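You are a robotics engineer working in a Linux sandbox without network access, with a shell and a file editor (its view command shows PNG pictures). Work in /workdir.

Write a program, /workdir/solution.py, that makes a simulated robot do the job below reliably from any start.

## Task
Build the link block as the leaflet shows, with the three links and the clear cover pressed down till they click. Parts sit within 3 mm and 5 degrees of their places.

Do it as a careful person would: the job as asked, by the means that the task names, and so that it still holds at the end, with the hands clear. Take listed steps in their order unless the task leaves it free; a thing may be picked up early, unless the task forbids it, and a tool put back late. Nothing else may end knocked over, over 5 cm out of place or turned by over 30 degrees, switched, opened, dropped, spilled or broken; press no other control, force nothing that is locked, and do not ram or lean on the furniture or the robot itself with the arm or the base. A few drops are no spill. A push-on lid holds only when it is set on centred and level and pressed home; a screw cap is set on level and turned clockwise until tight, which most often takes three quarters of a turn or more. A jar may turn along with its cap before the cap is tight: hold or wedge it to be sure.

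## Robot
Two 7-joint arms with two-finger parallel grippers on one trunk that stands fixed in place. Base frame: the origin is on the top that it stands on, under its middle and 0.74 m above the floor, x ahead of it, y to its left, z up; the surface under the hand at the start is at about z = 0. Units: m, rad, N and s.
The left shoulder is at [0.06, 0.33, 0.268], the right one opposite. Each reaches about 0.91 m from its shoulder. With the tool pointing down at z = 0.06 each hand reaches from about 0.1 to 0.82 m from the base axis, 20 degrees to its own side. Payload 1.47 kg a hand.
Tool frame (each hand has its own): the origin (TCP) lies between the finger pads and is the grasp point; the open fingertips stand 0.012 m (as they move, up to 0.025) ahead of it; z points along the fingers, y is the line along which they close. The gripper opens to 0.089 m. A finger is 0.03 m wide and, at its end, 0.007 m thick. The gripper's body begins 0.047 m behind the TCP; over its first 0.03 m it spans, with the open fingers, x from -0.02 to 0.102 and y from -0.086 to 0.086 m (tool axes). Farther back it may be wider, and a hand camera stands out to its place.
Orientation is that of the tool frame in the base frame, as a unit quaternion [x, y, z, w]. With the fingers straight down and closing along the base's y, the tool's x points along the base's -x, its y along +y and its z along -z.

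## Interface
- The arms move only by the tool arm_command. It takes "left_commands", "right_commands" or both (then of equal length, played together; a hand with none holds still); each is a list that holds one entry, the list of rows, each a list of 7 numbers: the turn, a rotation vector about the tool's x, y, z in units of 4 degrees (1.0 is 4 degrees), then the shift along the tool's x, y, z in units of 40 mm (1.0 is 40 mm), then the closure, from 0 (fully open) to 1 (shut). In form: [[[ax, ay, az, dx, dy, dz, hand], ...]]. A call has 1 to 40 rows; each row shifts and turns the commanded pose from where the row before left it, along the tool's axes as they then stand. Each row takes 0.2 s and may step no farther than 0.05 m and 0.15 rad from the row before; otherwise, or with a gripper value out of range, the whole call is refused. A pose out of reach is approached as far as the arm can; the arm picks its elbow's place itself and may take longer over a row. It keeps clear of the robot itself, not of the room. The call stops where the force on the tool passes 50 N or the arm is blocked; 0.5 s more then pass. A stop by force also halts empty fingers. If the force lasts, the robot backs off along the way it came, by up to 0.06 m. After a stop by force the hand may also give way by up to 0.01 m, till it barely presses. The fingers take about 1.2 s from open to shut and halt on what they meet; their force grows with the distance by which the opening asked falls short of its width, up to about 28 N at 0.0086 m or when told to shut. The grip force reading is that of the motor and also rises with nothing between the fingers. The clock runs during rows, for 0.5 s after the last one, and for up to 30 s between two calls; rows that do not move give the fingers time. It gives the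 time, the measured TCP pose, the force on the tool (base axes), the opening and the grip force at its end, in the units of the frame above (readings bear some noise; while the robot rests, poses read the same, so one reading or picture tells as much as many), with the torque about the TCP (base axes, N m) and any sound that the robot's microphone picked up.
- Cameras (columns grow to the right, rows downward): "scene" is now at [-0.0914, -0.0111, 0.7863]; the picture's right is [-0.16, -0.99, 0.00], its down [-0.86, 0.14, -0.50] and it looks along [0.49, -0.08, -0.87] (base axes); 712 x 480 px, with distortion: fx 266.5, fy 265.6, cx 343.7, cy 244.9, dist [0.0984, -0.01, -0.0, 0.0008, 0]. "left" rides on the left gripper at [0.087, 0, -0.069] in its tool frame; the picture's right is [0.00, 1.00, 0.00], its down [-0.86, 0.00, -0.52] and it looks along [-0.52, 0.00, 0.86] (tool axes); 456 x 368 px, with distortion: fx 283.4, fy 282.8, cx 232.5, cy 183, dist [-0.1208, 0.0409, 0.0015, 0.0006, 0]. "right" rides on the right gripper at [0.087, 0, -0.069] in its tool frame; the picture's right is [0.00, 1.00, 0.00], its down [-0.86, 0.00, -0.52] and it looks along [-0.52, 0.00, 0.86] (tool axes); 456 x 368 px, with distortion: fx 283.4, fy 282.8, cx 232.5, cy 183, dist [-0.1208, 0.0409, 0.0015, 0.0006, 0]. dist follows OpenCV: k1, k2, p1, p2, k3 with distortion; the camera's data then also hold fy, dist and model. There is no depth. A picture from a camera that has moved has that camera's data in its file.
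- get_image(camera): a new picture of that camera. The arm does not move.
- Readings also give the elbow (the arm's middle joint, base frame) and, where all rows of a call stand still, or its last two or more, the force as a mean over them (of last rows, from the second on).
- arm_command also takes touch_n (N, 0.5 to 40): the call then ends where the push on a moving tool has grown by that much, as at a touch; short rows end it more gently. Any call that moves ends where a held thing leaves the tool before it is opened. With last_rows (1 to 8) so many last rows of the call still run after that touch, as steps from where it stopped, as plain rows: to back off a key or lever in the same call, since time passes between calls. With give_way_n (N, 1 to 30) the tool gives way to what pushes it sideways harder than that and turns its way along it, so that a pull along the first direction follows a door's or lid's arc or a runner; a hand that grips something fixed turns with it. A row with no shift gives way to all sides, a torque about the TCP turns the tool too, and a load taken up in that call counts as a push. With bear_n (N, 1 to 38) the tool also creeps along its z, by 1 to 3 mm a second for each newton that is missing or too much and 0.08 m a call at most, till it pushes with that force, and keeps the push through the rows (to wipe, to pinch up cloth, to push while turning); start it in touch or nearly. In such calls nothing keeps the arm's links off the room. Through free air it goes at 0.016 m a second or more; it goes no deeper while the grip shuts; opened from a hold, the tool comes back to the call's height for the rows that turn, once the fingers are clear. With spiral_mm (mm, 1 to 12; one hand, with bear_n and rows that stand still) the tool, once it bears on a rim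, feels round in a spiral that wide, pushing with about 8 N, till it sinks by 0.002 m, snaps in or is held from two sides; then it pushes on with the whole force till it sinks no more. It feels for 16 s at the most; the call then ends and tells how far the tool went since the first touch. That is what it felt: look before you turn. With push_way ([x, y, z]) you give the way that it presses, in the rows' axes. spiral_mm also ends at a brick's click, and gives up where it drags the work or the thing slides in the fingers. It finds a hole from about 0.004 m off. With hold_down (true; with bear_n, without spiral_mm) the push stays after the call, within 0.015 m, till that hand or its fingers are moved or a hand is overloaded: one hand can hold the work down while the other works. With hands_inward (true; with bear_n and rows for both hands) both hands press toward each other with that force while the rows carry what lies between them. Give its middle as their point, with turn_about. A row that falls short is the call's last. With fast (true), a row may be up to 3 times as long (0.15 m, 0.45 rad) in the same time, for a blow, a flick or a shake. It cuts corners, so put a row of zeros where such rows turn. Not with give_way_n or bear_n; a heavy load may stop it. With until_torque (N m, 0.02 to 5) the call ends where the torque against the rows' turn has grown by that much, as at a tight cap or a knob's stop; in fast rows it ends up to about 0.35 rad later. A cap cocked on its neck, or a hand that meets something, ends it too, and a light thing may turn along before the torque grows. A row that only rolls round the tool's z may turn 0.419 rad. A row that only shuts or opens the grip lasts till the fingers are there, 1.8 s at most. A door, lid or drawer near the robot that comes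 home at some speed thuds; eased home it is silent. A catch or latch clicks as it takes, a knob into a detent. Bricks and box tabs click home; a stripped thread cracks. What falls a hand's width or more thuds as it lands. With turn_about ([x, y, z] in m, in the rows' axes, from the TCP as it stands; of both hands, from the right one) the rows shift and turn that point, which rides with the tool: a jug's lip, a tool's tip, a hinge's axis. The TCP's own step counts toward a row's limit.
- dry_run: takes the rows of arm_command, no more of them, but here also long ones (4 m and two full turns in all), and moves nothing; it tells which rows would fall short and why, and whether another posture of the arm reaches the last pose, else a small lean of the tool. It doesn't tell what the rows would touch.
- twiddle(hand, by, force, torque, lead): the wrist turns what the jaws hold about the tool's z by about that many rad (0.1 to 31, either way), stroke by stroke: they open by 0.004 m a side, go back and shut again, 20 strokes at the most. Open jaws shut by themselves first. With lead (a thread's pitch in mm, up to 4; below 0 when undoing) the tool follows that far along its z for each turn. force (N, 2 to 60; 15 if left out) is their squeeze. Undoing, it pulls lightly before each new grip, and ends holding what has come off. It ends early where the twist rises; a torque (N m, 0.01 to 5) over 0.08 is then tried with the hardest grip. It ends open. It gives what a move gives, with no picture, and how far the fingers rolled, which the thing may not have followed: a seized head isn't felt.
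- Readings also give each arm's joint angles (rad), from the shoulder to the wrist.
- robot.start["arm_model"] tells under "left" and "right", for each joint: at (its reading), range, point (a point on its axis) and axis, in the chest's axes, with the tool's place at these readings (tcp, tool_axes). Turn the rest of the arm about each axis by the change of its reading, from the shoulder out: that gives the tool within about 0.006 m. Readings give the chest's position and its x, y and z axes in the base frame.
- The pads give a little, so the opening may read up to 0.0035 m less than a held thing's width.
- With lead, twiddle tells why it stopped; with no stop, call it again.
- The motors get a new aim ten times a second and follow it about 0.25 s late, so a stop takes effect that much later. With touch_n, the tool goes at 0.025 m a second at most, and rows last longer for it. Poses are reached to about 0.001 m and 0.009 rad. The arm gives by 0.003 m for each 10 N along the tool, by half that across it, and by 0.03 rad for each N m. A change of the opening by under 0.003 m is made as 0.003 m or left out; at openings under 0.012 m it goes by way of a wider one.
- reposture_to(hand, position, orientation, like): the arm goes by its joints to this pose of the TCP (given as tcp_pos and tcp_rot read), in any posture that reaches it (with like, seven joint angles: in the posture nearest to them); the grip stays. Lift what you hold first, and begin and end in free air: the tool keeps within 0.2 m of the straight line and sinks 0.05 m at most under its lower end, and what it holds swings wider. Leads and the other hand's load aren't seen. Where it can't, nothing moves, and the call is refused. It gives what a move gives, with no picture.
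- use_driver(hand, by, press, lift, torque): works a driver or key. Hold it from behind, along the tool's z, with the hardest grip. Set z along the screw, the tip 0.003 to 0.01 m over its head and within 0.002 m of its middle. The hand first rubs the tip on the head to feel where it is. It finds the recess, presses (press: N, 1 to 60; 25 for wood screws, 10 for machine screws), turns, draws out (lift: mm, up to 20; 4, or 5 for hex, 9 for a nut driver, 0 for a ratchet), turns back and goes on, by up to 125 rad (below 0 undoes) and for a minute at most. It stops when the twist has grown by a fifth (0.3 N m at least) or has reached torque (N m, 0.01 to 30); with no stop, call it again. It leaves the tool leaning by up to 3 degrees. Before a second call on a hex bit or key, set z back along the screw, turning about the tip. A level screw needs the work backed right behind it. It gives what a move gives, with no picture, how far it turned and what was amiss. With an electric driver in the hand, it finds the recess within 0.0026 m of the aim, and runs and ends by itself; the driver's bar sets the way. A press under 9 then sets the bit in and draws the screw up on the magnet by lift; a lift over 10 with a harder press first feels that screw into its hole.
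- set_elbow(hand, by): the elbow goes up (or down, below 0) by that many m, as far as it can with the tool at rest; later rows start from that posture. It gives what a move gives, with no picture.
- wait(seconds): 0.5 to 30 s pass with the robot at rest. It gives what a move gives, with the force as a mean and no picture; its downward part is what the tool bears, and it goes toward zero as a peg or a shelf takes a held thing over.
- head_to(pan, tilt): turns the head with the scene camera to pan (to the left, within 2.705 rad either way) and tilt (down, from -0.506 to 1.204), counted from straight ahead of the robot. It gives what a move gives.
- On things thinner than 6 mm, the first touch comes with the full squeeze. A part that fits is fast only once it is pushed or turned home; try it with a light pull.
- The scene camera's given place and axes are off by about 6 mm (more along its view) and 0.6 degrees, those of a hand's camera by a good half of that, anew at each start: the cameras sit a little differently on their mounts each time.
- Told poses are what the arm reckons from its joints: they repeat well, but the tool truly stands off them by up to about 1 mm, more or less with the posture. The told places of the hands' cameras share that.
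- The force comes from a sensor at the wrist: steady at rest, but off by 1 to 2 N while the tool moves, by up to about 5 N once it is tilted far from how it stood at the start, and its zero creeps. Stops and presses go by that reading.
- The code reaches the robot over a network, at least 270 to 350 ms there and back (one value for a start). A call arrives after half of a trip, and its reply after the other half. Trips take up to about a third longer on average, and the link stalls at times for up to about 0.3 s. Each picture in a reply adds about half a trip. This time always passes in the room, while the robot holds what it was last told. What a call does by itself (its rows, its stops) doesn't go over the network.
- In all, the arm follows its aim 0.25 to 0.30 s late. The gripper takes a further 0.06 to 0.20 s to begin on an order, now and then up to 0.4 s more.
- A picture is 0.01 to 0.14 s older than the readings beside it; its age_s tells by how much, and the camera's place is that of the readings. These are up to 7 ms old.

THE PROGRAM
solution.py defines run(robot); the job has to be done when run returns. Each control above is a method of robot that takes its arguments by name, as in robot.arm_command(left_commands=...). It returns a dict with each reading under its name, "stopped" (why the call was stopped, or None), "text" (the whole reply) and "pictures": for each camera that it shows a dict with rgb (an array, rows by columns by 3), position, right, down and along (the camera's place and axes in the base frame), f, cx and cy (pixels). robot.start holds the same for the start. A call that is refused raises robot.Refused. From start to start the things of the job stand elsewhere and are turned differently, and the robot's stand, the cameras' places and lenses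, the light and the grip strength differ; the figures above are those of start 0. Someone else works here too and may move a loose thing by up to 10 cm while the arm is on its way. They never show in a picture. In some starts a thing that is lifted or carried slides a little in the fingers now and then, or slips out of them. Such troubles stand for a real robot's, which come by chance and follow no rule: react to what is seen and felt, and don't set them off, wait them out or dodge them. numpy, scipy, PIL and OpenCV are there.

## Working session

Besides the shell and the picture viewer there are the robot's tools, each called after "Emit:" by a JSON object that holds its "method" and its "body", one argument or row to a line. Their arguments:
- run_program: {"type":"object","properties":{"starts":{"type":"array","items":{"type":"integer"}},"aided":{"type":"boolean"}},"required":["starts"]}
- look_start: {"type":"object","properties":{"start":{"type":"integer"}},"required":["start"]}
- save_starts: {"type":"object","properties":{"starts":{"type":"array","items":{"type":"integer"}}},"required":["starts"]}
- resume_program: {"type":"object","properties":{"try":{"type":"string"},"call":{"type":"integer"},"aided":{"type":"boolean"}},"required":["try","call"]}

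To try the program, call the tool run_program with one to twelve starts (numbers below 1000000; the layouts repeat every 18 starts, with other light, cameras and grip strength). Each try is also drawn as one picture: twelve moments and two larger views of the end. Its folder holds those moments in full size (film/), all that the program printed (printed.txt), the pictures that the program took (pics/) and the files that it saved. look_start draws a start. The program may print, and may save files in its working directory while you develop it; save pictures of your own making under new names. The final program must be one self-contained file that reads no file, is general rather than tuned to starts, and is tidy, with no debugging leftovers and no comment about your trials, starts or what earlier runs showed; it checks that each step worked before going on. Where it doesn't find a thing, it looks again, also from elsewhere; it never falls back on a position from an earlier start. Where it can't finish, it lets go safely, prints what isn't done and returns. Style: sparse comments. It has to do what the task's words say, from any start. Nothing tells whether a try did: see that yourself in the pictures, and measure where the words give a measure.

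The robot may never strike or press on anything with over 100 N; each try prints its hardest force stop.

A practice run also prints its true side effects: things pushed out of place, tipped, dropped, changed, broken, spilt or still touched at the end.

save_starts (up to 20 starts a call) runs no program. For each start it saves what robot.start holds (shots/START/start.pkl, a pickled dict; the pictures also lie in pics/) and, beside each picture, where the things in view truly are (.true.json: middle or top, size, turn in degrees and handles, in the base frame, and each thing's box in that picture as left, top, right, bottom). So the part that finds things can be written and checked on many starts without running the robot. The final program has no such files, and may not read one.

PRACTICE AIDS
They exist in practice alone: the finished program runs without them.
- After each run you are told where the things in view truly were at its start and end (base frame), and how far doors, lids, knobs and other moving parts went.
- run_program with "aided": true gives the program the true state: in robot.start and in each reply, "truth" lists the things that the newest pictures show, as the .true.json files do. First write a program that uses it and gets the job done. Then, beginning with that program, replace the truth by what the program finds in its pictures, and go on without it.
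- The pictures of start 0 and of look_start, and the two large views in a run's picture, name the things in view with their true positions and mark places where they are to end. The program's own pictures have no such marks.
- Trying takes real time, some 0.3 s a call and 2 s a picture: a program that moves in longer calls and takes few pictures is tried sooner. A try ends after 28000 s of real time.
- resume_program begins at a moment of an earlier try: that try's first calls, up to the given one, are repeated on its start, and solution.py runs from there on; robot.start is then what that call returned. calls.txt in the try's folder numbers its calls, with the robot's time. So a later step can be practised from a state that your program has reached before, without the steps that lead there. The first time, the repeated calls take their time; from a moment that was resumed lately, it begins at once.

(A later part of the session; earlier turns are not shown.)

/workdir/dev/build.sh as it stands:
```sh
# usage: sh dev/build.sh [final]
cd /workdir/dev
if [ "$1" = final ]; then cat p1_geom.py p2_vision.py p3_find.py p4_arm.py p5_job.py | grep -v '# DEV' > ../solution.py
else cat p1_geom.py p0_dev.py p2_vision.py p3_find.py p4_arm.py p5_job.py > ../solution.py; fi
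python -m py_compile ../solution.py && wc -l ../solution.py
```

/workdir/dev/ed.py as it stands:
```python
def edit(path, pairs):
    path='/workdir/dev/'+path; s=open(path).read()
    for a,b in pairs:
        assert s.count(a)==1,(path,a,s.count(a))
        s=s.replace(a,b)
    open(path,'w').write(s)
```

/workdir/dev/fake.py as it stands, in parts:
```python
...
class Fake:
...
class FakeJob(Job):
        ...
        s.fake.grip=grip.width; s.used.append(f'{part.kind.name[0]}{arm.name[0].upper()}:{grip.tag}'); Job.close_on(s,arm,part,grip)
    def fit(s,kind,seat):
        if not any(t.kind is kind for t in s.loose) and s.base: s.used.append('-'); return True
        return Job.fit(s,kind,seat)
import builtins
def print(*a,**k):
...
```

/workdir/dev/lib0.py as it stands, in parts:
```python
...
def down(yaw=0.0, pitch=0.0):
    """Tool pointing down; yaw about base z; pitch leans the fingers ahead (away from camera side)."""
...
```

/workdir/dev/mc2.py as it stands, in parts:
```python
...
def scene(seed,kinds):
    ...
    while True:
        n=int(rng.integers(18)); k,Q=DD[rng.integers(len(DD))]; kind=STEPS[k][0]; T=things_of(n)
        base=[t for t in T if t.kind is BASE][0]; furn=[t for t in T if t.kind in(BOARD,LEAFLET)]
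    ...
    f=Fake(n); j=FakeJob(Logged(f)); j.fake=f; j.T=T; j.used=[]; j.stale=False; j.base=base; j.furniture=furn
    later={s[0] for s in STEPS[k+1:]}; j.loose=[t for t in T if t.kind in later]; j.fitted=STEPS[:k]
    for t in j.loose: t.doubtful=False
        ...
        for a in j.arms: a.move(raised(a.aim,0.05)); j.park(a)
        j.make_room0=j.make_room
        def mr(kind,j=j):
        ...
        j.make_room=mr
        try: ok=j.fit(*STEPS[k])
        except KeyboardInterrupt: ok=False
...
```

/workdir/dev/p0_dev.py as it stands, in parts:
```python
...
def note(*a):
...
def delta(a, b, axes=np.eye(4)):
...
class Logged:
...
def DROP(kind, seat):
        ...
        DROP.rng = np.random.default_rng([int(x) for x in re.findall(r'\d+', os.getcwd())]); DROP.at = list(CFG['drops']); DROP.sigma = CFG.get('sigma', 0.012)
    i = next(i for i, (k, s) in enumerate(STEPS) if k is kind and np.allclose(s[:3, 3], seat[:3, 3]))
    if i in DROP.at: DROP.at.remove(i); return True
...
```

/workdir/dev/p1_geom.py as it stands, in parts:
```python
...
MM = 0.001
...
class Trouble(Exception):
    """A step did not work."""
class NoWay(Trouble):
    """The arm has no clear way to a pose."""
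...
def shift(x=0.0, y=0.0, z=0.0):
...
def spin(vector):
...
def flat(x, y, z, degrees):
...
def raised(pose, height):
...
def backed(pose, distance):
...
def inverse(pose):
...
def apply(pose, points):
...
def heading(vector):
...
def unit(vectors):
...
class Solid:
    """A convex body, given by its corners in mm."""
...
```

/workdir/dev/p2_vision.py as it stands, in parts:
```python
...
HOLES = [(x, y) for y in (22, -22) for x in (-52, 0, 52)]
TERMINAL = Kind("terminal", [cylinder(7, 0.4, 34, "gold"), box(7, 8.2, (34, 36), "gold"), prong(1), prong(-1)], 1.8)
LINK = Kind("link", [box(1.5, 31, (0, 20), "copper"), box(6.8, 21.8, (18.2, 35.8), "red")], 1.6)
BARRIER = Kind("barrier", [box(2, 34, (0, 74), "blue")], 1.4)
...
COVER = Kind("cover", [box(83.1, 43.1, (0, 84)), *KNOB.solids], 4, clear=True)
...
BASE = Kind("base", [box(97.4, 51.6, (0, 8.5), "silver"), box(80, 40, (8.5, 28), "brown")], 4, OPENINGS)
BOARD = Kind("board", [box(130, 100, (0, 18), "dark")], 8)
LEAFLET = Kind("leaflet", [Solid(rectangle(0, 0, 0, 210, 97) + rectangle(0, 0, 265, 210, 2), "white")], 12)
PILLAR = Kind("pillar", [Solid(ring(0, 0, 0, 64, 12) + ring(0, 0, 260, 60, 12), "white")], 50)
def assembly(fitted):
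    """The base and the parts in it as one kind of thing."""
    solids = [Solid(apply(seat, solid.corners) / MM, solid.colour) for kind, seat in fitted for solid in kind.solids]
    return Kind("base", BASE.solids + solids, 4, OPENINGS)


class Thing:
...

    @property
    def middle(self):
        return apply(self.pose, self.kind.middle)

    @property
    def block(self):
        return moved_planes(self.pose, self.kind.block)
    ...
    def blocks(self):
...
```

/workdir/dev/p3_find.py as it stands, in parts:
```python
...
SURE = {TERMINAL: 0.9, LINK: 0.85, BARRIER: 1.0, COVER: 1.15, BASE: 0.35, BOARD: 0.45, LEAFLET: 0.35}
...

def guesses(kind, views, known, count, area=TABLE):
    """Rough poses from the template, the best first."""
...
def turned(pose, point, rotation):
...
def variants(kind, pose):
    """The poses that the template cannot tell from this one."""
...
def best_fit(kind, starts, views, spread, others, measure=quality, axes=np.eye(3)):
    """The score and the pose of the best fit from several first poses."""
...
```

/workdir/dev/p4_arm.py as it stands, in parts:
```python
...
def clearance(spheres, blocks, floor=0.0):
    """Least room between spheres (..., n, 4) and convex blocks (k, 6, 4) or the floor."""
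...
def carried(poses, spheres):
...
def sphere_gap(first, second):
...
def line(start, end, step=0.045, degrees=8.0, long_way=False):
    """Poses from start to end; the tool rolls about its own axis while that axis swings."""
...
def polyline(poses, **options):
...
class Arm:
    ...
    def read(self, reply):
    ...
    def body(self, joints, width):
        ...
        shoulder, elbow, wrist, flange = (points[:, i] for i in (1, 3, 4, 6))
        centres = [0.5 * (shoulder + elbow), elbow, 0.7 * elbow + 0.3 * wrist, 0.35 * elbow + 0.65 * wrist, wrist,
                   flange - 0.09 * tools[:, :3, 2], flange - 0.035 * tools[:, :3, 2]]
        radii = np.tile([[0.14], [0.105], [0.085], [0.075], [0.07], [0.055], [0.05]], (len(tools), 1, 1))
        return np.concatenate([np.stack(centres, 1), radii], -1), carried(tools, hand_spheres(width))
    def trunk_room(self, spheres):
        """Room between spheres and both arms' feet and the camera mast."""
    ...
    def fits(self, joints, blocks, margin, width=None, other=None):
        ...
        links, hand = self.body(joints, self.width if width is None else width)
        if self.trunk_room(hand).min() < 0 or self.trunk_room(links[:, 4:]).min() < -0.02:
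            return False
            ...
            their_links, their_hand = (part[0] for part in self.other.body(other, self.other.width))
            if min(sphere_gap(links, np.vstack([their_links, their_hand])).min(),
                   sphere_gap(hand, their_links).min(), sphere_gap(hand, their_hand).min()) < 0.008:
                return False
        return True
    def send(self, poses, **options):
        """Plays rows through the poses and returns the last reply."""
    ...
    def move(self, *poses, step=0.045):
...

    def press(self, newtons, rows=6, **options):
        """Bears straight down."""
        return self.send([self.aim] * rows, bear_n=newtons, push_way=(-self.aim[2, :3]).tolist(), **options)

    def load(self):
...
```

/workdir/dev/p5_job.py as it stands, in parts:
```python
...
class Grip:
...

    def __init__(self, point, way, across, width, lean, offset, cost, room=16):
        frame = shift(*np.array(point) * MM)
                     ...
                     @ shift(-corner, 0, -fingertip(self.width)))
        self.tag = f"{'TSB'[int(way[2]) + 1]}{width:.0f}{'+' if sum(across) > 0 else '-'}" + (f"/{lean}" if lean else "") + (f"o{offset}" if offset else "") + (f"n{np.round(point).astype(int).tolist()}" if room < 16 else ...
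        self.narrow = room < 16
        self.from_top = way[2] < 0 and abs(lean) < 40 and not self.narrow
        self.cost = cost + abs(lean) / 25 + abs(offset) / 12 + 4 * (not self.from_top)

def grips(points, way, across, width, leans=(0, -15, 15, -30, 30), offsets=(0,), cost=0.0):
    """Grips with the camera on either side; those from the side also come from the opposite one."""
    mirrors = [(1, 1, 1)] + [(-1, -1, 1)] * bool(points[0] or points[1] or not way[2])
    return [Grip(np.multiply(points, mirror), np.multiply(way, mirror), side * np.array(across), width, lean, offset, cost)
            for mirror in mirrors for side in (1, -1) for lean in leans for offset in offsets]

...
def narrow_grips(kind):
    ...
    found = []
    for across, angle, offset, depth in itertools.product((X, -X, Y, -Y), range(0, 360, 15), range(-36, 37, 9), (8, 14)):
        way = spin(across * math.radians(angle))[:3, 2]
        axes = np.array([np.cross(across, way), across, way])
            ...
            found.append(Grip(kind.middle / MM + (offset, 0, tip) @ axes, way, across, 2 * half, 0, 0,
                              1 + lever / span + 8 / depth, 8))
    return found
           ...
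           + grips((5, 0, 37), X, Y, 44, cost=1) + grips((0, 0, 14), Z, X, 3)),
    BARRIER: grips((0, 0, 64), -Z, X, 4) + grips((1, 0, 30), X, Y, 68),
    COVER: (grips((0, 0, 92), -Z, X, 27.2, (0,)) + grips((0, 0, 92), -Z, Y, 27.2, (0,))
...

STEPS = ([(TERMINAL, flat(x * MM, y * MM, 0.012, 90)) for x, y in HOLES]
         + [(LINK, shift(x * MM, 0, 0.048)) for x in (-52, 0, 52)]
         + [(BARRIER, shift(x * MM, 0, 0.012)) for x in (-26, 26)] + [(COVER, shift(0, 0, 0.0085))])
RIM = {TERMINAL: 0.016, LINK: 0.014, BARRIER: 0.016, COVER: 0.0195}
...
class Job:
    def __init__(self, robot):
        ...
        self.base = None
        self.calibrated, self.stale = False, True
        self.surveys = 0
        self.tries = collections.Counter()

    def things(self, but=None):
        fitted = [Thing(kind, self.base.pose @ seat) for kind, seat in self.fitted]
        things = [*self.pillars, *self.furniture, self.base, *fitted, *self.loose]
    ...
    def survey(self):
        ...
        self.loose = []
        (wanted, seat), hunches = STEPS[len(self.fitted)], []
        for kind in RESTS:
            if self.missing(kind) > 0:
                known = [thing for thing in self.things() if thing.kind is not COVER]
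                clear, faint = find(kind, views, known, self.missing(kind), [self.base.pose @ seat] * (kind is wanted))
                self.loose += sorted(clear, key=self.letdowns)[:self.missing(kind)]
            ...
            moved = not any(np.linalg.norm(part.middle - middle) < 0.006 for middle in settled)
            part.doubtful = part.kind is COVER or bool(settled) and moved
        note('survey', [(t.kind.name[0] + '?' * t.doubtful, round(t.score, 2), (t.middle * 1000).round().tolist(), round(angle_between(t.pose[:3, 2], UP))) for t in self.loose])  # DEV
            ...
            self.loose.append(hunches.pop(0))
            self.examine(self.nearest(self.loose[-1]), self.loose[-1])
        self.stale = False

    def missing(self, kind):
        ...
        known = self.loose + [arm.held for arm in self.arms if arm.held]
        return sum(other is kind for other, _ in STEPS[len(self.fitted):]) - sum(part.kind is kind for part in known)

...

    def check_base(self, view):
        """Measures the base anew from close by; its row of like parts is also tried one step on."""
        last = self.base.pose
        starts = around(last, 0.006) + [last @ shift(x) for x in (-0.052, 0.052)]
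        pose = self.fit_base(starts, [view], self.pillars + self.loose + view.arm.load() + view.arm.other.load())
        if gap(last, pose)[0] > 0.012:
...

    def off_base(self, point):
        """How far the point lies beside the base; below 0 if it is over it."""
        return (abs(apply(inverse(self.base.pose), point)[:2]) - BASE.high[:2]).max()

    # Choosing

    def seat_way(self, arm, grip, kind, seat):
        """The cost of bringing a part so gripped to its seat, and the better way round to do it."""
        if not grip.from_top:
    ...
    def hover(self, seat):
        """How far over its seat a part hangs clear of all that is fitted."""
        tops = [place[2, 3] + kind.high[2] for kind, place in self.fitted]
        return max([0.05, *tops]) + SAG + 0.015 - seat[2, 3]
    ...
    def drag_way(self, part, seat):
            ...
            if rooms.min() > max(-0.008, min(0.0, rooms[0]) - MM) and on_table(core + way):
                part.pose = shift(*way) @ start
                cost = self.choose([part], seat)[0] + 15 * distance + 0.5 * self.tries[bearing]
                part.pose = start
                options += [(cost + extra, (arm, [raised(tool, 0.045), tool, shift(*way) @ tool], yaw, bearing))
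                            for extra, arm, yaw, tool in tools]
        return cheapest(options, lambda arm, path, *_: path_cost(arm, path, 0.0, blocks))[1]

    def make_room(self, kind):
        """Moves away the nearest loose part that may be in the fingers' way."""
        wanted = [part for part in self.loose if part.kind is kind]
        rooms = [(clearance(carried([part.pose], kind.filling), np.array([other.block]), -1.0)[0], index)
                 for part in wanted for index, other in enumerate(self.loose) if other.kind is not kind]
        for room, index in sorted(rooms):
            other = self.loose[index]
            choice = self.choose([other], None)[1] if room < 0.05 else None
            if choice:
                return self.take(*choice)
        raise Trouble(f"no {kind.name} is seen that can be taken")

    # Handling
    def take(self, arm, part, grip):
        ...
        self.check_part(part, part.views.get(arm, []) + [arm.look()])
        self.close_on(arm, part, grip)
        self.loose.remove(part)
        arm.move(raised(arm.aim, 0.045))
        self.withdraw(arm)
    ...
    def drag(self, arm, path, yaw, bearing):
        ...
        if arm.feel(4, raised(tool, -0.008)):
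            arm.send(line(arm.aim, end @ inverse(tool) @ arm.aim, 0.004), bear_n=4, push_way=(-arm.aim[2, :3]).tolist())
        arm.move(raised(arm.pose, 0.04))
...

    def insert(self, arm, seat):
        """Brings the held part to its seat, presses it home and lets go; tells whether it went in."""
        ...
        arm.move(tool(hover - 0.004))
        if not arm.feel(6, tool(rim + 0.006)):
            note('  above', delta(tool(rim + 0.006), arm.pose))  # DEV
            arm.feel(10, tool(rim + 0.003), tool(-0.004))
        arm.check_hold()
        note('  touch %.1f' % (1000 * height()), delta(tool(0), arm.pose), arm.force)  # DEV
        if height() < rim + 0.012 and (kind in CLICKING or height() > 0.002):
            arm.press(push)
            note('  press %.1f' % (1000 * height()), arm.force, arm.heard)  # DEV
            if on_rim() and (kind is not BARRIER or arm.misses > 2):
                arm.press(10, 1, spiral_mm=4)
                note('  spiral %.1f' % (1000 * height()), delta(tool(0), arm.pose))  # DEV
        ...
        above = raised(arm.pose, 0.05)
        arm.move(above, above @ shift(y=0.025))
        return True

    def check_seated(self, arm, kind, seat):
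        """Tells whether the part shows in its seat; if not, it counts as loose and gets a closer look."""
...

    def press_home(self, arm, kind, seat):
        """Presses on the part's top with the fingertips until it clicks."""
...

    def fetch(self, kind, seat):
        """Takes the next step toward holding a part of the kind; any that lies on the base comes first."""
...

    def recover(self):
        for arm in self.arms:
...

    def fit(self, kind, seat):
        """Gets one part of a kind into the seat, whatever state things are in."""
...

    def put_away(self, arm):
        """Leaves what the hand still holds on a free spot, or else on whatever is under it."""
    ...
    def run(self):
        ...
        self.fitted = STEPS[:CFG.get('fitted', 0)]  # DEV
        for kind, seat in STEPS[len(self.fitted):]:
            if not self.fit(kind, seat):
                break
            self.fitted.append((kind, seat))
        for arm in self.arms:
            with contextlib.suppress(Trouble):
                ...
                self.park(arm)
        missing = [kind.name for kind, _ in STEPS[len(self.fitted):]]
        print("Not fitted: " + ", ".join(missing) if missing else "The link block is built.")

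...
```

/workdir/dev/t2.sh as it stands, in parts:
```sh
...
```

View /workdir/tmp/v.png

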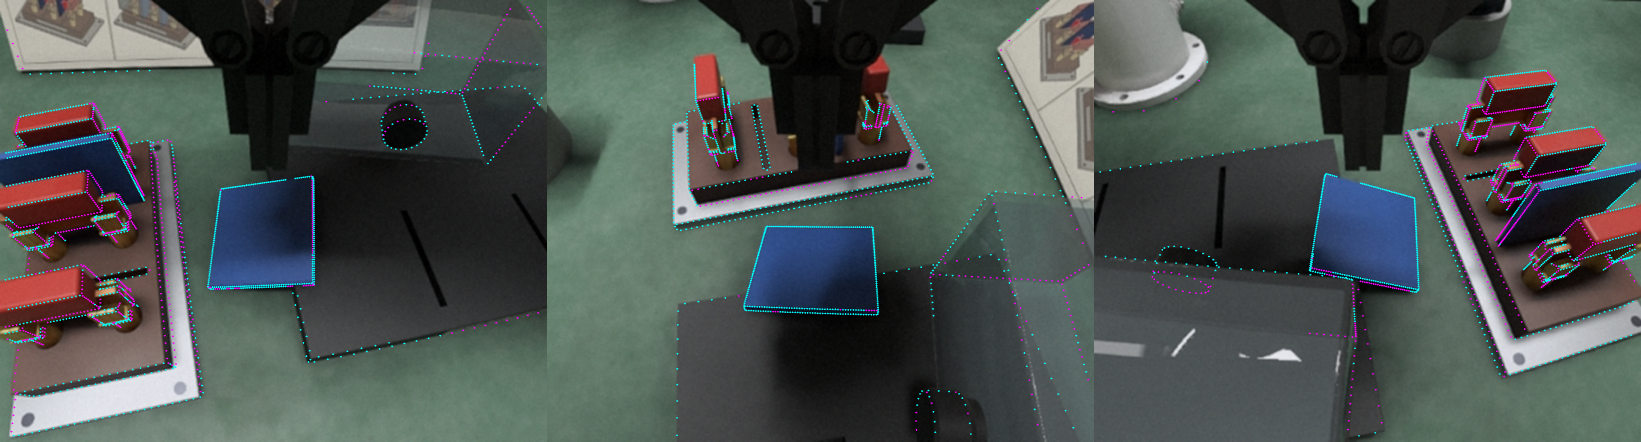

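```bash
cd /workdir; cat > /tmp/t4.py <<'E'
exec(open('/workdir/dev/mc.py').read().rsplit('if __name__',1)[0])
KN={k.name:k for k in (TERMINAL,LINK,BARRIER,COVER,BASE,BOARD,LEAFLET,PILLAR)}
pose,known=pickle.load(open('/tmp/s902.pkl','rb')); T=[Thing(KN[k],p,False) for k,p in known]
f=Fake(2); j=FakeJob(Logged(f)); j.fake=f; j.used=[]; j.stale=False
j.base=[t for t in T if t.kind is BASE][0]; j.furniture=[t for t in T if t.kind in(BOARD,LEAFLET)]
cov=T[-1]; bar=Thing(BARRIER,pose,False); j.loose=[bar,cov]; j.fitted=STEPS[:10]
for a in j.arms: a.move(raised(a.aim,0.05)); j.park(a)
P=builtins.print
P(cov.pose.round(2))
for g in GRIPS[COVER]:
    tool=cov.pose@g.pose
    if tool[2,2]>-0.4: continue
    for a in j.arms:
        P(g.tag,a.name,tool[:3,3]*1000,tool[:3,2].round(2).tolist(),tightness(a,[backed(tool,STANDOFF),tool],g.opening,j.blocks(cov)),a.effort([backed(tool, STANDOFF), tool, raised(tool, 0.045)], j.blocks(cov), g.opening),j.onward_cost(a,g,COVER,None))
P(j.choose([cov],None))
j.loose=[cov]; P(j.choose([cov],None),j.choose([cov],STEPS[-1][1]))
j.loose=[bar]; P(j.choose([bar],STEPS[10][1]),j.choose([bar],STEPS[10][1],narrow_grips), j.drag_way(bar,STEPS[10][1]) is not None)
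E
python /tmp/t4.py
```

```text
[[ 0.1  0.  -1.   0.4]
 [ 1.  -0.   0.1 -0.2]
 [ 0.  -1.  -0.   0.1]
 [ 0.   0.   0.   1. ]]
T27+/45 left [ 290.9 -187.9   69. ] [0.71, -0.05, -0.7] 0.0 inf 1.4213804332747735
T27+/45 right [ 290.9 -187.9   69. ] [0.71, -0.05, -0.7] 0.0 inf 2.673083785268526
T27+/55 left [ 292.6 -188.    70.5] [0.58, -0.04, -0.81] 0.0 inf 1.4213804332747735
T27+/55 right [ 292.6 -188.    70.5] [0.58, -0.04, -0.81] 0.0 inf 2.6093804332747736
T27-/-45 left [ 290.9 -187.9   69. ] [0.71, -0.05, -0.7] 0.0 inf 1.4213804332747735
T27-/-45 right [ 290.9 -187.9   69. ] [0.71, -0.05, -0.7] 0.0 inf 2.704046855564349
T27-/-55 left [ 292.6 -188.    70.5] [0.58, -0.04, -0.81] 0.0 inf 1.4213804332747735
T27-/-55 right [ 292.6 -188.    70.5] [0.58, -0.04, -0.81] 0.0 inf 2.644997184802196
B2+/-45 left [ 415.6 -115.3   70.1] [-0.7, 0.05, -0.72] inf inf 4.4213804332747735
B2+/-45 right [ 415.6 -115.3   70.1] [-0.7, 0.05, -0.72] inf inf 5.609380433274774
B2+/-35 left [ 416.4 -115.3   68.5] [-0.81, 0.06, -0.58] inf inf 4.4213804332747735
B2+/-35 right [ 416.4 -115.3   68.5] [-0.81, 0.06, -0.58] inf inf 5.609380433274774
B2+/-55 left [ 413.9 -115.1   71.6] [-0.56, 0.04, -0.83] inf inf 4.4213804332747735
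B2+/-55 right [ 413.9 -115.1   71.6] [-0.56, 0.04, -0.83] inf inf 5.628753630929896
B2-/45 left [ 415.6 -115.3   70.1] [-0.7, 0.05, -0.72] inf inf 4.4213804332747735
B2-/45 right [ 415.6 -115.3   70.1] [-0.7, 0.05, -0.72] inf inf 5.609380433274774
B2-/35 left [ 416.4 -115.3   68.5] [-0.81, 0.06, -0.58] inf inf 4.4213804332747735
B2-/35 right [ 416.4 -115.3   68.5] [-0.81, 0.06, -0.58] inf inf 5.609380433274774
B2-/55 left [ 413.9 -115.1   71.6] [-0.56, 0.04, -0.83] inf inf 4.4213804332747735
B2-/55 right [ 413.9 -115.1   71.6] [-0.56, 0.04, -0.83] inf inf 5.609380433274774
B2+/-45 left [ 403.  -278.8   70. ] [-0.7, 0.05, -0.72] inf inf 4.4213804332747735
B2+/-45 right [ 403.  -278.8   70. ] [-0.7, 0.05, -0.72] inf inf 5.609380433274774
B2+/-35 left [ 403.8 -278.8   68.4] [-0.81, 0.06, -0.58] inf inf 4.4213804332747735
B2+/-35 right [ 403.8 -278.8   68.4] [-0.81, 0.06, -0.58] inf inf 5.609380433274774
B2+/-55 left [ 401.3 -278.7   71.5] [-0.56, 0.04, -0.83] inf inf 4.4213804332747735
B2+/-55 right [ 401.3 -278.7   71.5] [-0.56, 0.04, -0.83] inf inf 5.609380433274774
B2-/45 left [ 403.  -278.8   70. ] [-0.7, 0.05, -0.72] inf inf 4.4213804332747735
B2-/45 right [ 403.  -278.8   70. ] [-0.7, 0.05, -0.72] inf inf 5.609380433274774
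B2-/35 left [ 403.8 -278.8   68.4] [-0.81, 0.06, -0.58] inf inf 4.4213804332747735
B2-/35 right [ 403.8 -278.8   68.4] [-0.81, 0.06, -0.58] inf inf 5.609380433274774
B2-/55 left [ 401.3 -278.7   71.5] [-0.56, 0.04, -0.83] inf inf 4.4213804332747735
B2-/55 right [ 401.3 -278.7   71.5] [-0.56, 0.04, -0.83] inf inf 5.609380433274774
(inf, None)
(inf, None) (inf, None)
(inf, None) (inf, None) True
```

```bash
cd /workdir; for r in 017_start56 017_start74 021_start902; do echo $r; grep -E "survey" runs/$r/notes.txt | grep -o "('c[^)]*)[^)]*)" | uniq | head -5; grep -E "cover" runs/$r/notes.txt | cut -c1-150 | head -5; done; python - <<'E'
import pickle
L=pickle.load(open('/workdir/dev/layouts.pkl','rb'))
for s in range(18):
    for t in L[s]:
        if t['name']=='clear cover': print(s,[round(1000*x) for x in t['centre']],t['yaw'],t.get('tilt'))
E
```

```text
017_start56
('c?', np.float64(1.62), [357.0, -192.0, 61.0], 90)
('c?', np.float64(1.64), [357.0, -192.0, 61.0], 90)
('c?', np.float64(1.63), [357.0, -192.0, 62.0], 91)
('c?', np.float64(1.61), [357.0, -167.0, 62.0], 90)
318/737   examined cover 3 1.46 ('(-0.2 -0.4 -0.7|-0.5 0.5 0.3)', [356.0, -193.0, 61.0], [-0.0, -1.0, -0.0])
352/852   examined cover 3 1.37 ('(0.7 0.6 -0.2|-0.3 0.3 0.0)', [358.0, -166.0, 62.0], [-0.0, -1.0, -0.0])
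352/852 take cover left T27+/45 [ 358. -166.   62.]
373/899   examined cover 3 1.26 ('(-0.4 2.3 0.9|0.5 0.1 -0.5)', [278.0, 304.0, 71.0], [-0.0, 0.01, 1.0])
373/899 take cover left T27+ [278. 304.  71.]
017_start74
('c?', np.float64(1.69), [356.0, -193.0, 62.0], 90)
('c?', np.float64(1.7), [356.0, -192.0, 62.0], 90)
('c?', np.float64(1.7), [355.0, -170.0, 62.0], 90)
251/559   examined cover 3 1.41 ('(-0.5 -0.9 -0.1|-0.6 0.3 -0.2)', [356.0, -193.0, 62.0], [-0.01, -1.0, -0.0])
289/680   examined cover 3 1.41 ('(-0.5 -0.7 0.4|-0.1 0.3 -0.1)', [355.0, -171.0, 62.0], [-0.0, -1.0, 0.0])
289/680 take cover left T27+/45 [ 355. -171.   62.]
311/729   examined cover 3 1.31 ('(1.0 0.4 1.9|-0.3 -0.4 -0.6)', [278.0, 304.0, 72.0], [0.01, -0.0, 1.0])
311/729 take cover left T27+ [278. 304.  72.]
021_start902
('c?', np.float64(1.48), [356.0, -193.0, 62.0], 90)
('c?', np.float64(1.52), [356.0, -192.0, 62.0], 91)
('c?', np.float64(1.55), [356.0, -193.0, 62.0], 90)
('c?', np.float64(1.49), [356.0, -193.0, 63.0], 91)
('c?', np.float64(1.49), [355.0, -192.0, 63.0], 91)
0 [428, -476, 62] 91.0 90
1 [355, -492, 62] 78.0 90
2 [356, -193, 62] -94.0 90
3 [448, -299, 54] 115.0 169
4 [457, -389, 62] -25.0 90
5 [436, -492, 62] 51.0 90
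6 [385, -347, 62] -156.0 90
7 [405, -223, 62] -108.0 90
8 [463, -472, 62] -80.0 90
9 [331, -428, 62] 2.0 90
10 [442, -314, 62] 143.0 90
11 [333, -347, 62] -158.0 90
12 [355, -387, 71] -97.0 0
13 [384, -533, 62] 111.0 90
14 [412, -362, 62] -78.0 90
15 [469, -415, 59] 5.0 92
16 [322, -440, 62] -2.0 90
17 [398, -530, 62] 108.0 90
```

```bash
cd /workdir; rm -rf dev_bak021; cp -r dev dev_bak021; cat > /tmp/e1.py <<'E'
import sys; sys.path.insert(0,'/workdir/dev')
from ed import edit
edit('p2_vision.py',[
('''    solids = [Solid(apply(seat, solid.corners) / MM, solid.colour) for kind, seat in fitted for solid in kind.solids]''',
 '''    solids = [Solid(apply(step.pose, solid.corners) / MM, solid.colour) for step in fitted for solid in step.kind.solids]'''),
])
edit('p3_find.py',[
('''def guesses(kind''','''def toppled(kind, pose):
    """How a leaning thing lies once it has come down on the table."""
    axis = max(np.vstack([np.eye(3), -np.eye(3)]), key=lambda axis: pose[2, :3] @ axis)
    pose = turned(pose, kind.middle, spin(unit(np.cross(axis, pose[2, :3])) * math.acos(min(1, pose[2, :3] @ axis))))
    return raised(pose, -apply(pose, kind.corners)[:, 2].min())


def guesses(kind'''),
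])
edit('p4_arm.py',[
('''        centres = [0.5 * (shoulder + elbow), elbow, 0.7 * elbow + 0.3 * wrist, 0.35 * elbow + 0.65 * wrist, wrist,
                   flange - 0.09 * tools[:, :3, 2], flange - 0.035 * tools[:, :3, 2]]
        radii = np.tile([[0.14], [0.105], [0.085], [0.075], [0.07], [0.055], [0.05]], (len(tools), 1, 1))''',
'''        centres = [shoulder, 0.5 * (shoulder + elbow), elbow, 0.7 * elbow + 0.3 * wrist, 0.35 * elbow + 0.65 * wrist,
                   wrist, flange - 0.09 * tools[:, :3, 2], flange - 0.035 * tools[:, :3, 2]]
        radii = np.tile([[0.105], [0.14], [0.105], [0.085], [0.075], [0.07], [0.055], [0.05]], (len(tools), 1, 1))'''),
('self.trunk_room(links[:, 4:])','self.trunk_room(links[:, 5:])'),
('''            if min(sphere_gap(links, np.vstack([their_links, their_hand])).min(),
                   sphere_gap(hand, their_links).min(), sphere_gap(hand, their_hand).min()) < 0.008:
                return False''','''            if min(sphere_gap(links, their_links).min() - 0.006, sphere_gap(links, their_hand).min(),
                   sphere_gap(hand, their_links).min(), sphere_gap(hand, their_hand).min()) < 0.008:
                return False'''),
('''    def press(self, newtons, rows=6, **options):
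        """Bears straight down."""
        return self.send([self.aim] * rows, bear_n=newtons, push_way=(-self.aim[2, :3]).tolist(), **options)''',
'''    def press(self, newtons, rows=6, way=(), **options):
        """Bears straight down, along the way if one is given and then for some rows on the spot."""
        poses = [*way, *[way[-1] if way else self.aim] * rows]
        return self.send(poses, bear_n=newtons, push_way=(-self.aim[2, :3]).tolist(), **options)'''),
])
edit('p5_job.py',[
('''    for across, angle, offset, depth in itertools.product((X, -X, Y, -Y), range(0, 360, 15), range(-36, 37, 9), (8, 14)):
        way = spin(across * math.radians(angle))[:3, 2]''',
'''    choices = (X, -X, Y, -Y, Z, -Z), range(0, 360, 15), range(-36, 37, 4), (8, 14)
    for across, angle, offset, depth in itertools.product(*choices):
        way = apply(spin(across * math.radians(angle)), np.roll(across, 1))'''),
('grips((1, 0, 30), X, Y, 68)','grips((1.8, 0, 30), X, Y, 68)'),
('''STEPS = ([(TERMINAL, flat(x * MM, y * MM, 0.012, 90)) for x, y in HOLES]
         + [(LINK, shift(x * MM, 0, 0.048)) for x in (-52, 0, 52)]
         + [(BARRIER, shift(x * MM, 0, 0.012)) for x in (-26, 26)] + [(COVER, shift(0, 0, 0.0085))])''',
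'''# The leaflet's parts in its order, placed in the base's frame; the label is on the -y side.
STEPS = ([Thing(TERMINAL, flat(x * MM, y * MM, 0.012, 90)) for x, y in HOLES]
         + [Thing(LINK, shift(x * MM, 0, 0.048)) for x in (-52, 0, 52)]
         + [Thing(BARRIER, shift(x * MM, 0, 0.012)) for x in (-26, 26)] + [Thing(COVER, shift(0, 0, 0.0085))])'''),
('''        self.calibrated, self.stale = False, True
''','''        self.calibrated, self.stale, self.disturbed = False, True, False
'''),
('''    def things(self, but=None):
        fitted = [Thing(kind, self.base.pose @ seat) for kind, seat in self.fitted]''',
'''    @property
    def todo(self):
        return [step for step in STEPS if step not in self.fitted]

    def things(self, but=None):
        fitted = [Thing(step.kind, self.base.pose @ step.pose) for step in self.fitted]'''),
('''        (wanted, seat), hunches = STEPS[len(self.fitted)], []
''','''        wanted, hunches = self.todo[0].kind, []
        seats = [self.base.pose @ step.pose for step in self.todo if step.kind is wanted]
'''),
('[self.base.pose @ seat] * (kind is wanted))','seats if kind is wanted else ())'),
('''            part.doubtful = part.kind is COVER or bool(settled) and moved''',
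 '''            part.doubtful = part.kind is COVER or part.pose[2, 2] < 0.98 or self.surveys > 1 and moved'''),
('''            self.examine(self.nearest(self.loose[-1]), self.loose[-1])
        self.stale = False
''','''            self.examine(self.nearest(self.loose[-1]), self.loose[-1])
        self.stale, self.disturbed = False, bool(self.fitted)
'''),
('sum(other is kind for other, _ in STEPS[len(self.fitted):])','sum(step.kind is kind for step in self.todo)'),
('''    def check_base(self, view):
        """Measures the base anew from close by; its row of like parts is also tried one step on."""''',
'''    def check_base(self, *views):
        """Measures the base anew from close by; its row of like parts is also tried one step on."""'''),
('''        pose = self.fit_base(starts, [view], self.pillars + self.loose + view.arm.load() + view.arm.other.load())''',
'''        loads = [load for arm in self.arms for load in arm.load()] if len(views) < 2 else []
        pose = self.fit_base(starts, views, self.pillars + self.loose + loads)'''),
('''    def off_base(self, point):''','''    def adopt(self, step):
        """Tells whether a loose part proves to sit in the step's seat; it then no longer counts as loose."""
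        for part in self.loose[:]:
            if part.kind is step.kind and part.kind not in CLICKING and self.in_seat(part, step.pose):
                if not part.views:
                    self.examine(self.nearest(part), part)
                if part in self.loose and self.in_seat(part, step.pose):
                    self.loose.remove(part)
                    return True
        return False

    def check_seated(self, step, views):
        """Tells whether the step's part shows in its seat; if not, it counts as loose and gets a closer look."""
        kind, seat = step.kind, self.base.pose @ step.pose
        starts = [raised(seat, height) for height in (0, 0.005, 0.01)] + variants(kind, seat) * (len(views) > 1)
        score, pose = best_fit(kind, starts, views, (0.3, 0.3, 2, 0, 0, 4 * (kind is TERMINAL)), self.things())
        note('  seated', delta(starts[0], pose, self.base.pose), round(score, 2))  # DEV
        if score > SURE[kind] and self.in_seat(Thing(kind, pose), step.pose):
            return True
        self.loose.append(Thing(kind, seat))
        self.examine(views[0].arm, self.loose[-1])
        return self.adopt(step)

    def inspect(self):
        """Looks at the base from close by and takes back each step whose unclamped part has left its seat."""
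        arm = self.holder() or self.nearest(self.base)
        views = self.look_around(arm, self.base.middle, 0.15, heading(self.base.pose[:3, 1]))
        if len(views) < 2:
            views = self.look_around(arm.other, self.base.middle, 0.15, heading(self.base.pose[:3, 1]))
        self.disturbed = False
        if len(views) < 2:
            raise NoWay("the hands cannot get to look at the base")
        note('inspect', len(views))  # DEV
        self.check_base(*views)
        clamped = [step.pose[0, 3] for step in self.fitted if step.kind is LINK]
        for step in [step for step in self.fitted if step.pose[0, 3] not in clamped]:
            self.fitted.remove(step)
            if self.check_seated(step, views):
                self.fitted.append(step)

    def off_base(self, point):'''),
('''        return (abs(apply(inverse(self.base.pose), point)[:2]) - BASE.high[:2]).max()
''','''        return (abs(apply(inverse(self.base.pose), point)[:2]) - BASE.high[:2]).max()

    def strays(self):
        """The loose parts that lie on the base."""
        return [part for part in self.loose if self.off_base(part.middle) < 0]
'''),
('tops = [place[2, 3] + kind.high[2] for kind, place in self.fitted]','tops = [step.pose[2, 3] + step.kind.high[2] for step in self.fitted]'),
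('''                part.pose = shift(*way) @ start
                cost =''','''                part.pose = shift(*way) @ start
                fallen = toppled(part.kind, part.pose)
                if part.kind is not COVER and clearance(carried([fallen], part.kind.filling), blocks, -1.0)[0] > 0:
                    part.pose = fallen
                cost ='''),
('''    def make_room(self, kind):
        """Moves away the nearest loose part that may be in the fingers' way."""
        wanted = [part for part in self.loose if part.kind is kind]
        rooms = [(clearance(carried([part.pose], kind.filling), np.array([other.block]), -1.0)[0], index)
                 for part in wanted for index, other in enumerate(self.loose) if other.kind is not kind]
        for room, index in sorted(rooms):
            other = self.loose[index]
            choice = self.choose([other], None)[1] if room < 0.05 else None
            if choice:
                return self.take(*choice)
        raise Trouble(f"no {kind.name} is seen that can be taken")
''','''    def neighbours(self, parts):
        """The other loose parts that may be in the fingers' way to these, the nearest first."""
        def room(other):
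            return min((clearance(carried([part.pose], part.kind.filling), np.array([other.block]), -1.0)[0]
                        for part in parts), default=math.inf)
        return sorted((other for other in self.loose if other not in parts and room(other) < 0.05), key=room)
'''),
('''        self.close_on(arm, part, grip)
        self.loose.remove(part)
''','''        self.disturbed |= bool(self.fitted) and self.off_base(part.middle) < 0.01
        self.close_on(arm, part, grip)
        self.loose.remove(part)
'''),
('''            arm.send(line(arm.aim, end @ inverse(tool) @ arm.aim, 0.004), bear_n=4, push_way=(-arm.aim[2, :3]).tolist())''',
 '''            arm.press(4, 0, line(arm.aim, end @ inverse(tool) @ arm.aim, 0.004))'''),
('''    def insert(self, arm, seat):''','''    def feel_for_slot(self, arm, idle_force, idle_torque):
        """Slides the barrier on the rim under a light push: away from the end that bears, or from side to side."""
        across, along = self.base.pose[:3, 0], self.base.pose[:3, 1]
        top = arm.pose[2, 3]
        arm.press(4, 5)
        for index in range(10):
            if arm.pose[2, 3] < top - 0.004:
                break
            force, lever = arm.force - idle_force, arm.pose[:3, :3] @ arm.held.pose[:3, 3]
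            bearing = (arm.torque - idle_torque - np.cross(lever, force)) @ across / max(force[2], 2.0)
            note('   bears %.0f' % (1000 * bearing), force, '%.1f' % (1000 * (arm.pose[2, 3] - top)), (arm.pose[:3, 3] - self.base.pose[:3, 3]) @ self.base.pose[:3, :2] * 1000)  # DEV
            if abs(bearing) > 0.02 and index % 3 < 2:
                steps = [-math.copysign(1.3 * MM, bearing) * along]
            else:
                steps = [side * (1.5 + index / 8) * MM * across for side in (1, -1, 0)]
            arm.press(4, 4, polyline([arm.aim] + [shift(*step) @ arm.aim for step in steps], step=0.7 * MM))

    def insert(self, arm, seat):'''),
('''        if not arm.feel(6, tool(rim + 0.006)):
            note('  above', delta(tool(rim + 0.006), arm.pose))  # DEV
            arm.feel(10, tool(rim + 0.003), tool(-0.004))
''','''        idle = arm.force, arm.torque
        if not arm.feel(6, tool(rim + 0.006)):
            note('  above', delta(tool(rim + 0.006), arm.pose))  # DEV
            arm.feel(10, tool(rim + 0.003), tool(-0.004))
'''),
('''        if height() < rim + 0.012 and (kind in CLICKING or height() > 0.002):
            arm.press(push)
            note('  press %.1f' % (1000 * height()), arm.force, arm.heard)  # DEV
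            if on_rim() and (kind is not BARRIER or arm.misses > 2):
''','''        if kind is BARRIER and on_rim():
            self.feel_for_slot(arm, *idle)
            note('  felt %.1f' % (1000 * height()))  # DEV
        blocked = on_rim() if kind is BARRIER else height() > rim + 0.012
        if not blocked and (kind in CLICKING or height() > 0.002):
            arm.press(push)
            note('  press %.1f' % (1000 * height()), arm.force, arm.heard)  # DEV
            if on_rim():
'''),
('''        arm.move(above, above @ shift(y=0.025))''','''        arm.move(above, above @ shift(y=math.copysign(0.025, arm.side * above[1, 1])))'''),
])
s=open('/workdir/dev/p5_job.py').read()
a=s.index('    def check_seated(self, arm, kind, seat):'); b=s.index('    def press_home')
s=s[:a]+s[b:]
a=s.index('    def fetch(self, kind, seat):'); b=s.index('    def recover')
s=s[:a]+'''    def get_at(self, parts, seat):
        """Takes the next step toward holding one of the parts; tells whether there was one."""
        choice = self.choose(parts, seat)[1]
        for part in [] if choice else parts:
            if not part.views:
                self.examine(self.nearest(part), part)
                return True
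            choice = self.choose([part], seat, narrow_grips)[1]
            if choice:
                break
            way = self.drag_way(part, seat)
            if way:
                self.drag(*way)
                return True
        if choice:
            self.take(*choice)
        return bool(choice)

    def fetch(self, step):
        """Goes for what lies on the base, else for a part for the step, else for what lies in the way to one."""
        wanted = [part for part in self.loose if part.kind is step.kind]
        for parts in (self.strays(), wanted, *([other] for other in self.neighbours(wanted))):
            if self.get_at(parts, step.pose if all(part.kind is step.kind for part in parts) else None):
                return
        raise Trouble(f"no {step.kind.name} is seen that can be taken")

    def advance(self, step):
        """Does the next thing toward filling the step's seat; tells whether it is filled."""
        arm, kind, seat = self.holder(), step.kind, step.pose
        if not arm:
            filled = self.adopt(step)
            if not filled and not self.stale:
                self.fetch(step)
            return filled
        wanted = arm.held.kind is kind and arm.misses < 3
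        place = self.seat_way(arm, arm.grip, kind, seat)[1] if wanted else None
        if place is None:
            if not (wanted and self.hand_over(arm, seat)):
                self.set_down(arm)
            return False
        if not self.insert(arm, place):
            return False
        if kind not in CLICKING:
            view = arm.look()
            self.check_base(view)
            return self.check_seated(step, [view])
        if not self.clicked():
            self.press_home(arm, kind, seat)
        return True

'''+s[b:]
a=s.index('    def fit(self, kind, seat):'); b=s.index('    def put_away')
s=s[:a]+'''    def tick_off(self, step):
        """Counts the step as done; parts that only stand in their seats are inspected before others cover them."""
        self.fitted.append(step)
        self.disturbed |= step.kind not in CLICKING and self.todo[0].kind in CLICKING
        for arm in self.arms:
            arm.heard = ""

    def build(self):
        """Fills the seats in their order, whatever state things are in."""
        rounds, troubles = collections.Counter(), collections.Counter()
        while self.todo and rounds[self.todo[0]] < 100 and troubles[self.todo[0]] < 14:
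            step = self.todo[0]
            rounds[step] += 1
            try:
                if self.stale:
                    self.survey()
                elif self.disturbed and (self.holder() or not self.strays()):
                    self.inspect()
                elif self.advance(step):
                    self.tick_off(step)
            except (Trouble, ValueError, cv2.error) as trouble:
                print(f"{step.kind.name}: {trouble}")
                note('TROUBLE', trouble, '' if isinstance(trouble, Trouble) else __import__('traceback').format_exc())  # DEV
                self.recover()
                troubles[step] += 1
                self.stale |= troubles[step] % 3 == 0 or not isinstance(trouble, NoWay)
                if step.kind in CLICKING and self.clicked() and not self.holder():
                    self.tick_off(step)

'''+s[b:]
s=s.replace('''        for kind, seat in STEPS[len(self.fitted):]:
            if not self.fit(kind, seat):
                break
            self.fitted.append((kind, seat))
''','''        self.build()
''').replace('''        missing = [kind.name for kind, _ in STEPS[len(self.fitted):]]
''','''        missing = [step.kind.name for step in self.todo]
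''')
open('/workdir/dev/p5_job.py','w').write(s)
edit('p0_dev.py',[('i = next(i for i, (k, s) in enumerate(STEPS) if k is kind and np.allclose(s[:3, 3], seat[:3, 3]))','i = next(i for i, s in enumerate(STEPS) if s.kind is kind and np.allclose(s.pose[:3, 3], seat[:3, 3]))')])
edit('fake.py',[('''    def fit(s,kind,seat):
        if not any(t.kind is kind for t in s.loose) and s.base: s.used.append('-'); return True
        return Job.fit(s,kind,seat)''','''    def advance(s,step):
        if not s.holder() and not any(t.kind is step.kind for t in s.loose): s.used.append('-'); return True
        return Job.advance(s,step)
    def tick_off(s,step):
        Job.tick_off(s,step)
        if getattr(s,'one',0): raise StopIteration
    def fit_one(s):
        s.one=1
        try: s.build()
        except StopIteration: return True
        return False
    def neighbours(s,parts):
        s.nb=Job.neighbours(s,parts); return s.nb
    def fetch(s,step):
        try: Job.fetch(s,step)
        except Trouble as e:
            s.used.append('!'+str(e)[:12])
            if s.used.count('!'+str(e)[:12])>2: raise KeyboardInterrupt
            raise''')])
for f in ('mc.py','mc2.py'):
    s=open('/workdir/dev/'+f).read().replace('STEPS[k][0]','STEPS[k].kind').replace('{s[0] for s in','{s.kind for s in').replace('j.fit(*STEPS[k])','j.fit_one()')
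    a=s.index('        j.make_room0'); b=s.index('        try: ok=')
    open('/workdir/dev/'+f,'w').write(s[:a]+s[b:])
E
python /tmp/e1.py && sh dev/build.sh && timeout 550 sh dev/t2.sh dev/fake.py 2>&1 | cut -c1-200
```

```text
2022 ../solution.py
0 cpu 12 sim 490 swings 6 OK tL:S14+ lL:S62+ lL:S44+/30 lL:S62+ cR:T27-/55 cR:T27+ []
2 cpu 36 sim 477 swings 7 OK lL:S62- drag cL:T27+/-45 cL:T27+ []
4 cpu 12 sim 454 swings 7 OK lL:S62- lL:S62+ cR:T27-/45 cR:T27+ []
6 cpu 14 sim 468 swings 6 OK lR:S62- cR:T27+/-45 cR:T27+ []
8 cpu 10 sim 476 swings 10 OK lL:S62+ lL:S62+ cR:T27+/-45 cR:T27+ []
10 cpu 18 sim 473 swings 10 OK lL:S44- cR:B2+/35 cR:T27-/55 cR:T27+ []
12 cpu 7 sim 376 swings 2 OK cR:T27+ []
14 cpu 16 sim 505 swings 8 OK lL:S62+/-30 lL:S44-/15 cR:B2+/45 cR:T27-/45 cR:T27+ []
16 cpu 12 sim 506 swings 17 OK lR:S62+/15 lR:S62+/-15 cR:T27+/-45 cR:T27+ []
1 cpu 10 sim 470 swings 10 OK lL:S62+ lL:S44+ cR:T27-/45 cR:T27+ []
3 cpu 16 sim 473 swings 9 OK lL:S62+/-30 cR:B2-/-35 cR:T27+/-45 cR:T27+ []
5 cpu 12 sim 430 swings 8 OK lL:S62- cR:T27-/55 cR:T27- []
7 cpu 12 sim 495 swings 6 OK lL:S62+ lL:S62+/15 cL:T27+/-45 cL:T27+ []
9 cpu 14 sim 486 swings 10 OK lL:B3-/-15 bR:S68-n[-4, 0, 29] cR:T27+/-45 cR:T27+ []
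11 cpu 16 sim 444 swings 7 OK lL:S62- cR:T27+/-45 cR:T27- []
13 cpu 17 sim 474 swings 5 OK lL:S44+ cR:B2+/35 cR:T27+/-55 cR:T27- []
15 cpu 10 sim 441 swings 6 OK lL:S62- lL:S44- cR:T27+/-45 cR:T27- []
17 cpu 19 sim 465 swings 10 OK lL:S62+ cR:B2-/-35 cR:T27+/-55 cR:T27+ []
```

```bash
cd /workdir; grep -E "take|set down|drag|meeting|TROUBLE" tmp/fake/notes9.txt | cut -c1-120; python - <<'E'
import pickle
L=pickle.load(open('/workdir/dev/layouts.pkl','rb'))
for t in L[9]: print(t['name'],[round(1000*x) for x in t['centre']],t['yaw'],t.get('tilt'))
E
grep -l "take barrier" runs/*/notes.txt | while read f; do n=$(echo $f | sed 's/.*start//; s/\/.*//'); [ $((n%18)) = 9 ] && { echo $f; grep "take barrier" $f; }; done
```

```text
10/43 take terminal left T16+ [316. 175.  29.]
22/67 take terminal left T16+ [444. 285.  25.]
34/88 take terminal left T16+/15 [262. 250.  29.]
46/112 take terminal left T16+/15 [262. 325.  29.]
58/132 take terminal left T16+/30 [193. 423.  25.]
70/154 take terminal left T16-/30 [219. 355.  25.]
86/201 take link left T14+ [386. 326.  22.]
100/231 take link left T14+ [386. 251.  22.]
113/253 take link left B3-/-15 [273. 430.  18.]
119/262 meeting cost 2.32 grip T14+ [360. 150. 200.] [0.0, -0.99, -0.13]
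135/299 take barrier right T4+/-15 [ 278. -268.   41.]
150/332 take barrier right S68-n[-4, 0, 29] [ 284. -358.   41.]
156/343 set down right [ 232.4 -112.4   43.3] [-0.5, 0.5, -0.71]
164/371 take barrier right T4+ [ 220. -100.   37.]
182/420 take cover right T27+/-45 [ 331. -428.   62.]
188/431 set down right [ 333.  -302.7  134.5] [0.0, -0.71, -0.71]
189/435 set down right [ 333.  -302.7  134.5] [0.0, -0.71, -0.71]
197/457 take cover right T27+ [ 333. -310.   70.]
link block base [351, -29, 14] 133.0 0
large fork terminal [262, 325, 29] 20.0 0
large fork terminal [262, 250, 29] 21.0 0
large fork terminal [193, 423, 25] 30.0 0
large fork terminal [219, 355, 25] 146.0 0
large fork terminal [444, 285, 25] 147.0 0
large fork terminal [316, 175, 29] -132.0 0
blue barrier [278, -268, 41] -86.0 2
blue barrier [284, -358, 41] -86.0 2
copper link [386, 326, 22] -90.0 2
copper link [386, 251, 22] -90.0 2
copper link [273, 430, 18] -77.0 180
clear cover [331, -428, 62] 2.0 90
black parts board [330, 250, 9] -90.0 0
link block leaflet [622, -123, 133] -92.0 0
black parts board [333, -310, 9] -86.0 0
runs/017_start63/notes.txt
210/432 take barrier right T4-/-15 [ 278. -266.   41.]
256/560 take barrier left S68+ [290. -79.   7.]
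332/742 take barrier right T4+ [ 283. -356.   41.]Traceback (most recent call last):
  File "<stdin>", line 3, in <module>
KeyError: 'yaw'
```

```bash
cd /workdir; cat > /tmp/e2.py <<'E'
import sys; sys.path.insert(0,'/workdir/dev')
from ed import edit
edit('p5_job.py',[
('def __init__(self, point, way, across, width, lean, offset, cost, room=16):','def __init__(self, point, way, across, width, lean, offset, cost, room, narrow=False):'),
('''        self.narrow = room < 16
        self.from_top = way[2] < 0 and abs(lean) < 40 and not self.narrow''','''        self.narrow = narrow
        self.from_top = way[2] < 0 and abs(lean) < 40 and not narrow'''),
('if room < 16 else "")  # DEV','if narrow else "") + "r" * (room == 9)  # DEV'),
('offsets=(0,), cost=0.0):','offsets=(0,), cost=0.0, room=16):'),
('''    return [Grip(np.multiply(points, mirror), np.multiply(way, mirror), side * np.array(across), width, lean, offset, cost)
''','''    return [Grip(np.multiply(points, mirror), way * mirror, side * across, width, lean, offset, cost, room)
'''),
('1 + lever / span + 8 / depth, 8))','1 + lever / span + 8 / depth, 8, narrow=True))'),
('''    BARRIER: grips((0, 0, 64), -Z, X, 4) + grips((1.8, 0, 30), X, Y, 68),''',
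'''    BARRIER: (grips((0, 0, 64), -Z, X, 4) + grips((0, 0, 64), -Z, X, 4, cost=1.5, room=9)
              + grips((1.8, 0, 30), X, Y, 68)),'''),
])
E
python /tmp/e2.py && sh dev/build.sh && timeout 550 sh dev/t2.sh dev/fake.py "[9,9]" 2>&1 | cut -c1-200;  grep -E "take barrier" tmp/fake/notes9.txt | cut -c1-120; (timeout 500 sh dev/t2.sh dev/mc2.py "range(60)" "[2,4,5,6,7,8,9,10]" > /tmp/mc2.txt 2>&1; grep -c OK /tmp/mc2.txt; grep -v ^OK /tmp/mc2.txt | cut -c1-200)
```

```text
2023 ../solution.py
9 cpu 15 sim 486 swings 10 OK lL:B3-/-15 bR:S68-n[-4, 0, 29] cR:T27+/-45 cR:T27+ []
9 cpu 15 sim 486 swings 10 OK lL:B3-/-15 bR:S68-n[-4, 0, 29] cR:T27+/-45 cR:T27+ []
135/299 take barrier right T4+/-15 [ 278. -268.   41.]
150/332 take barrier right S68-n[-4, 0, 29] [ 284. -358.   41.]
164/371 take barrier right T4+ [ 220. -100.   37.]
60
```

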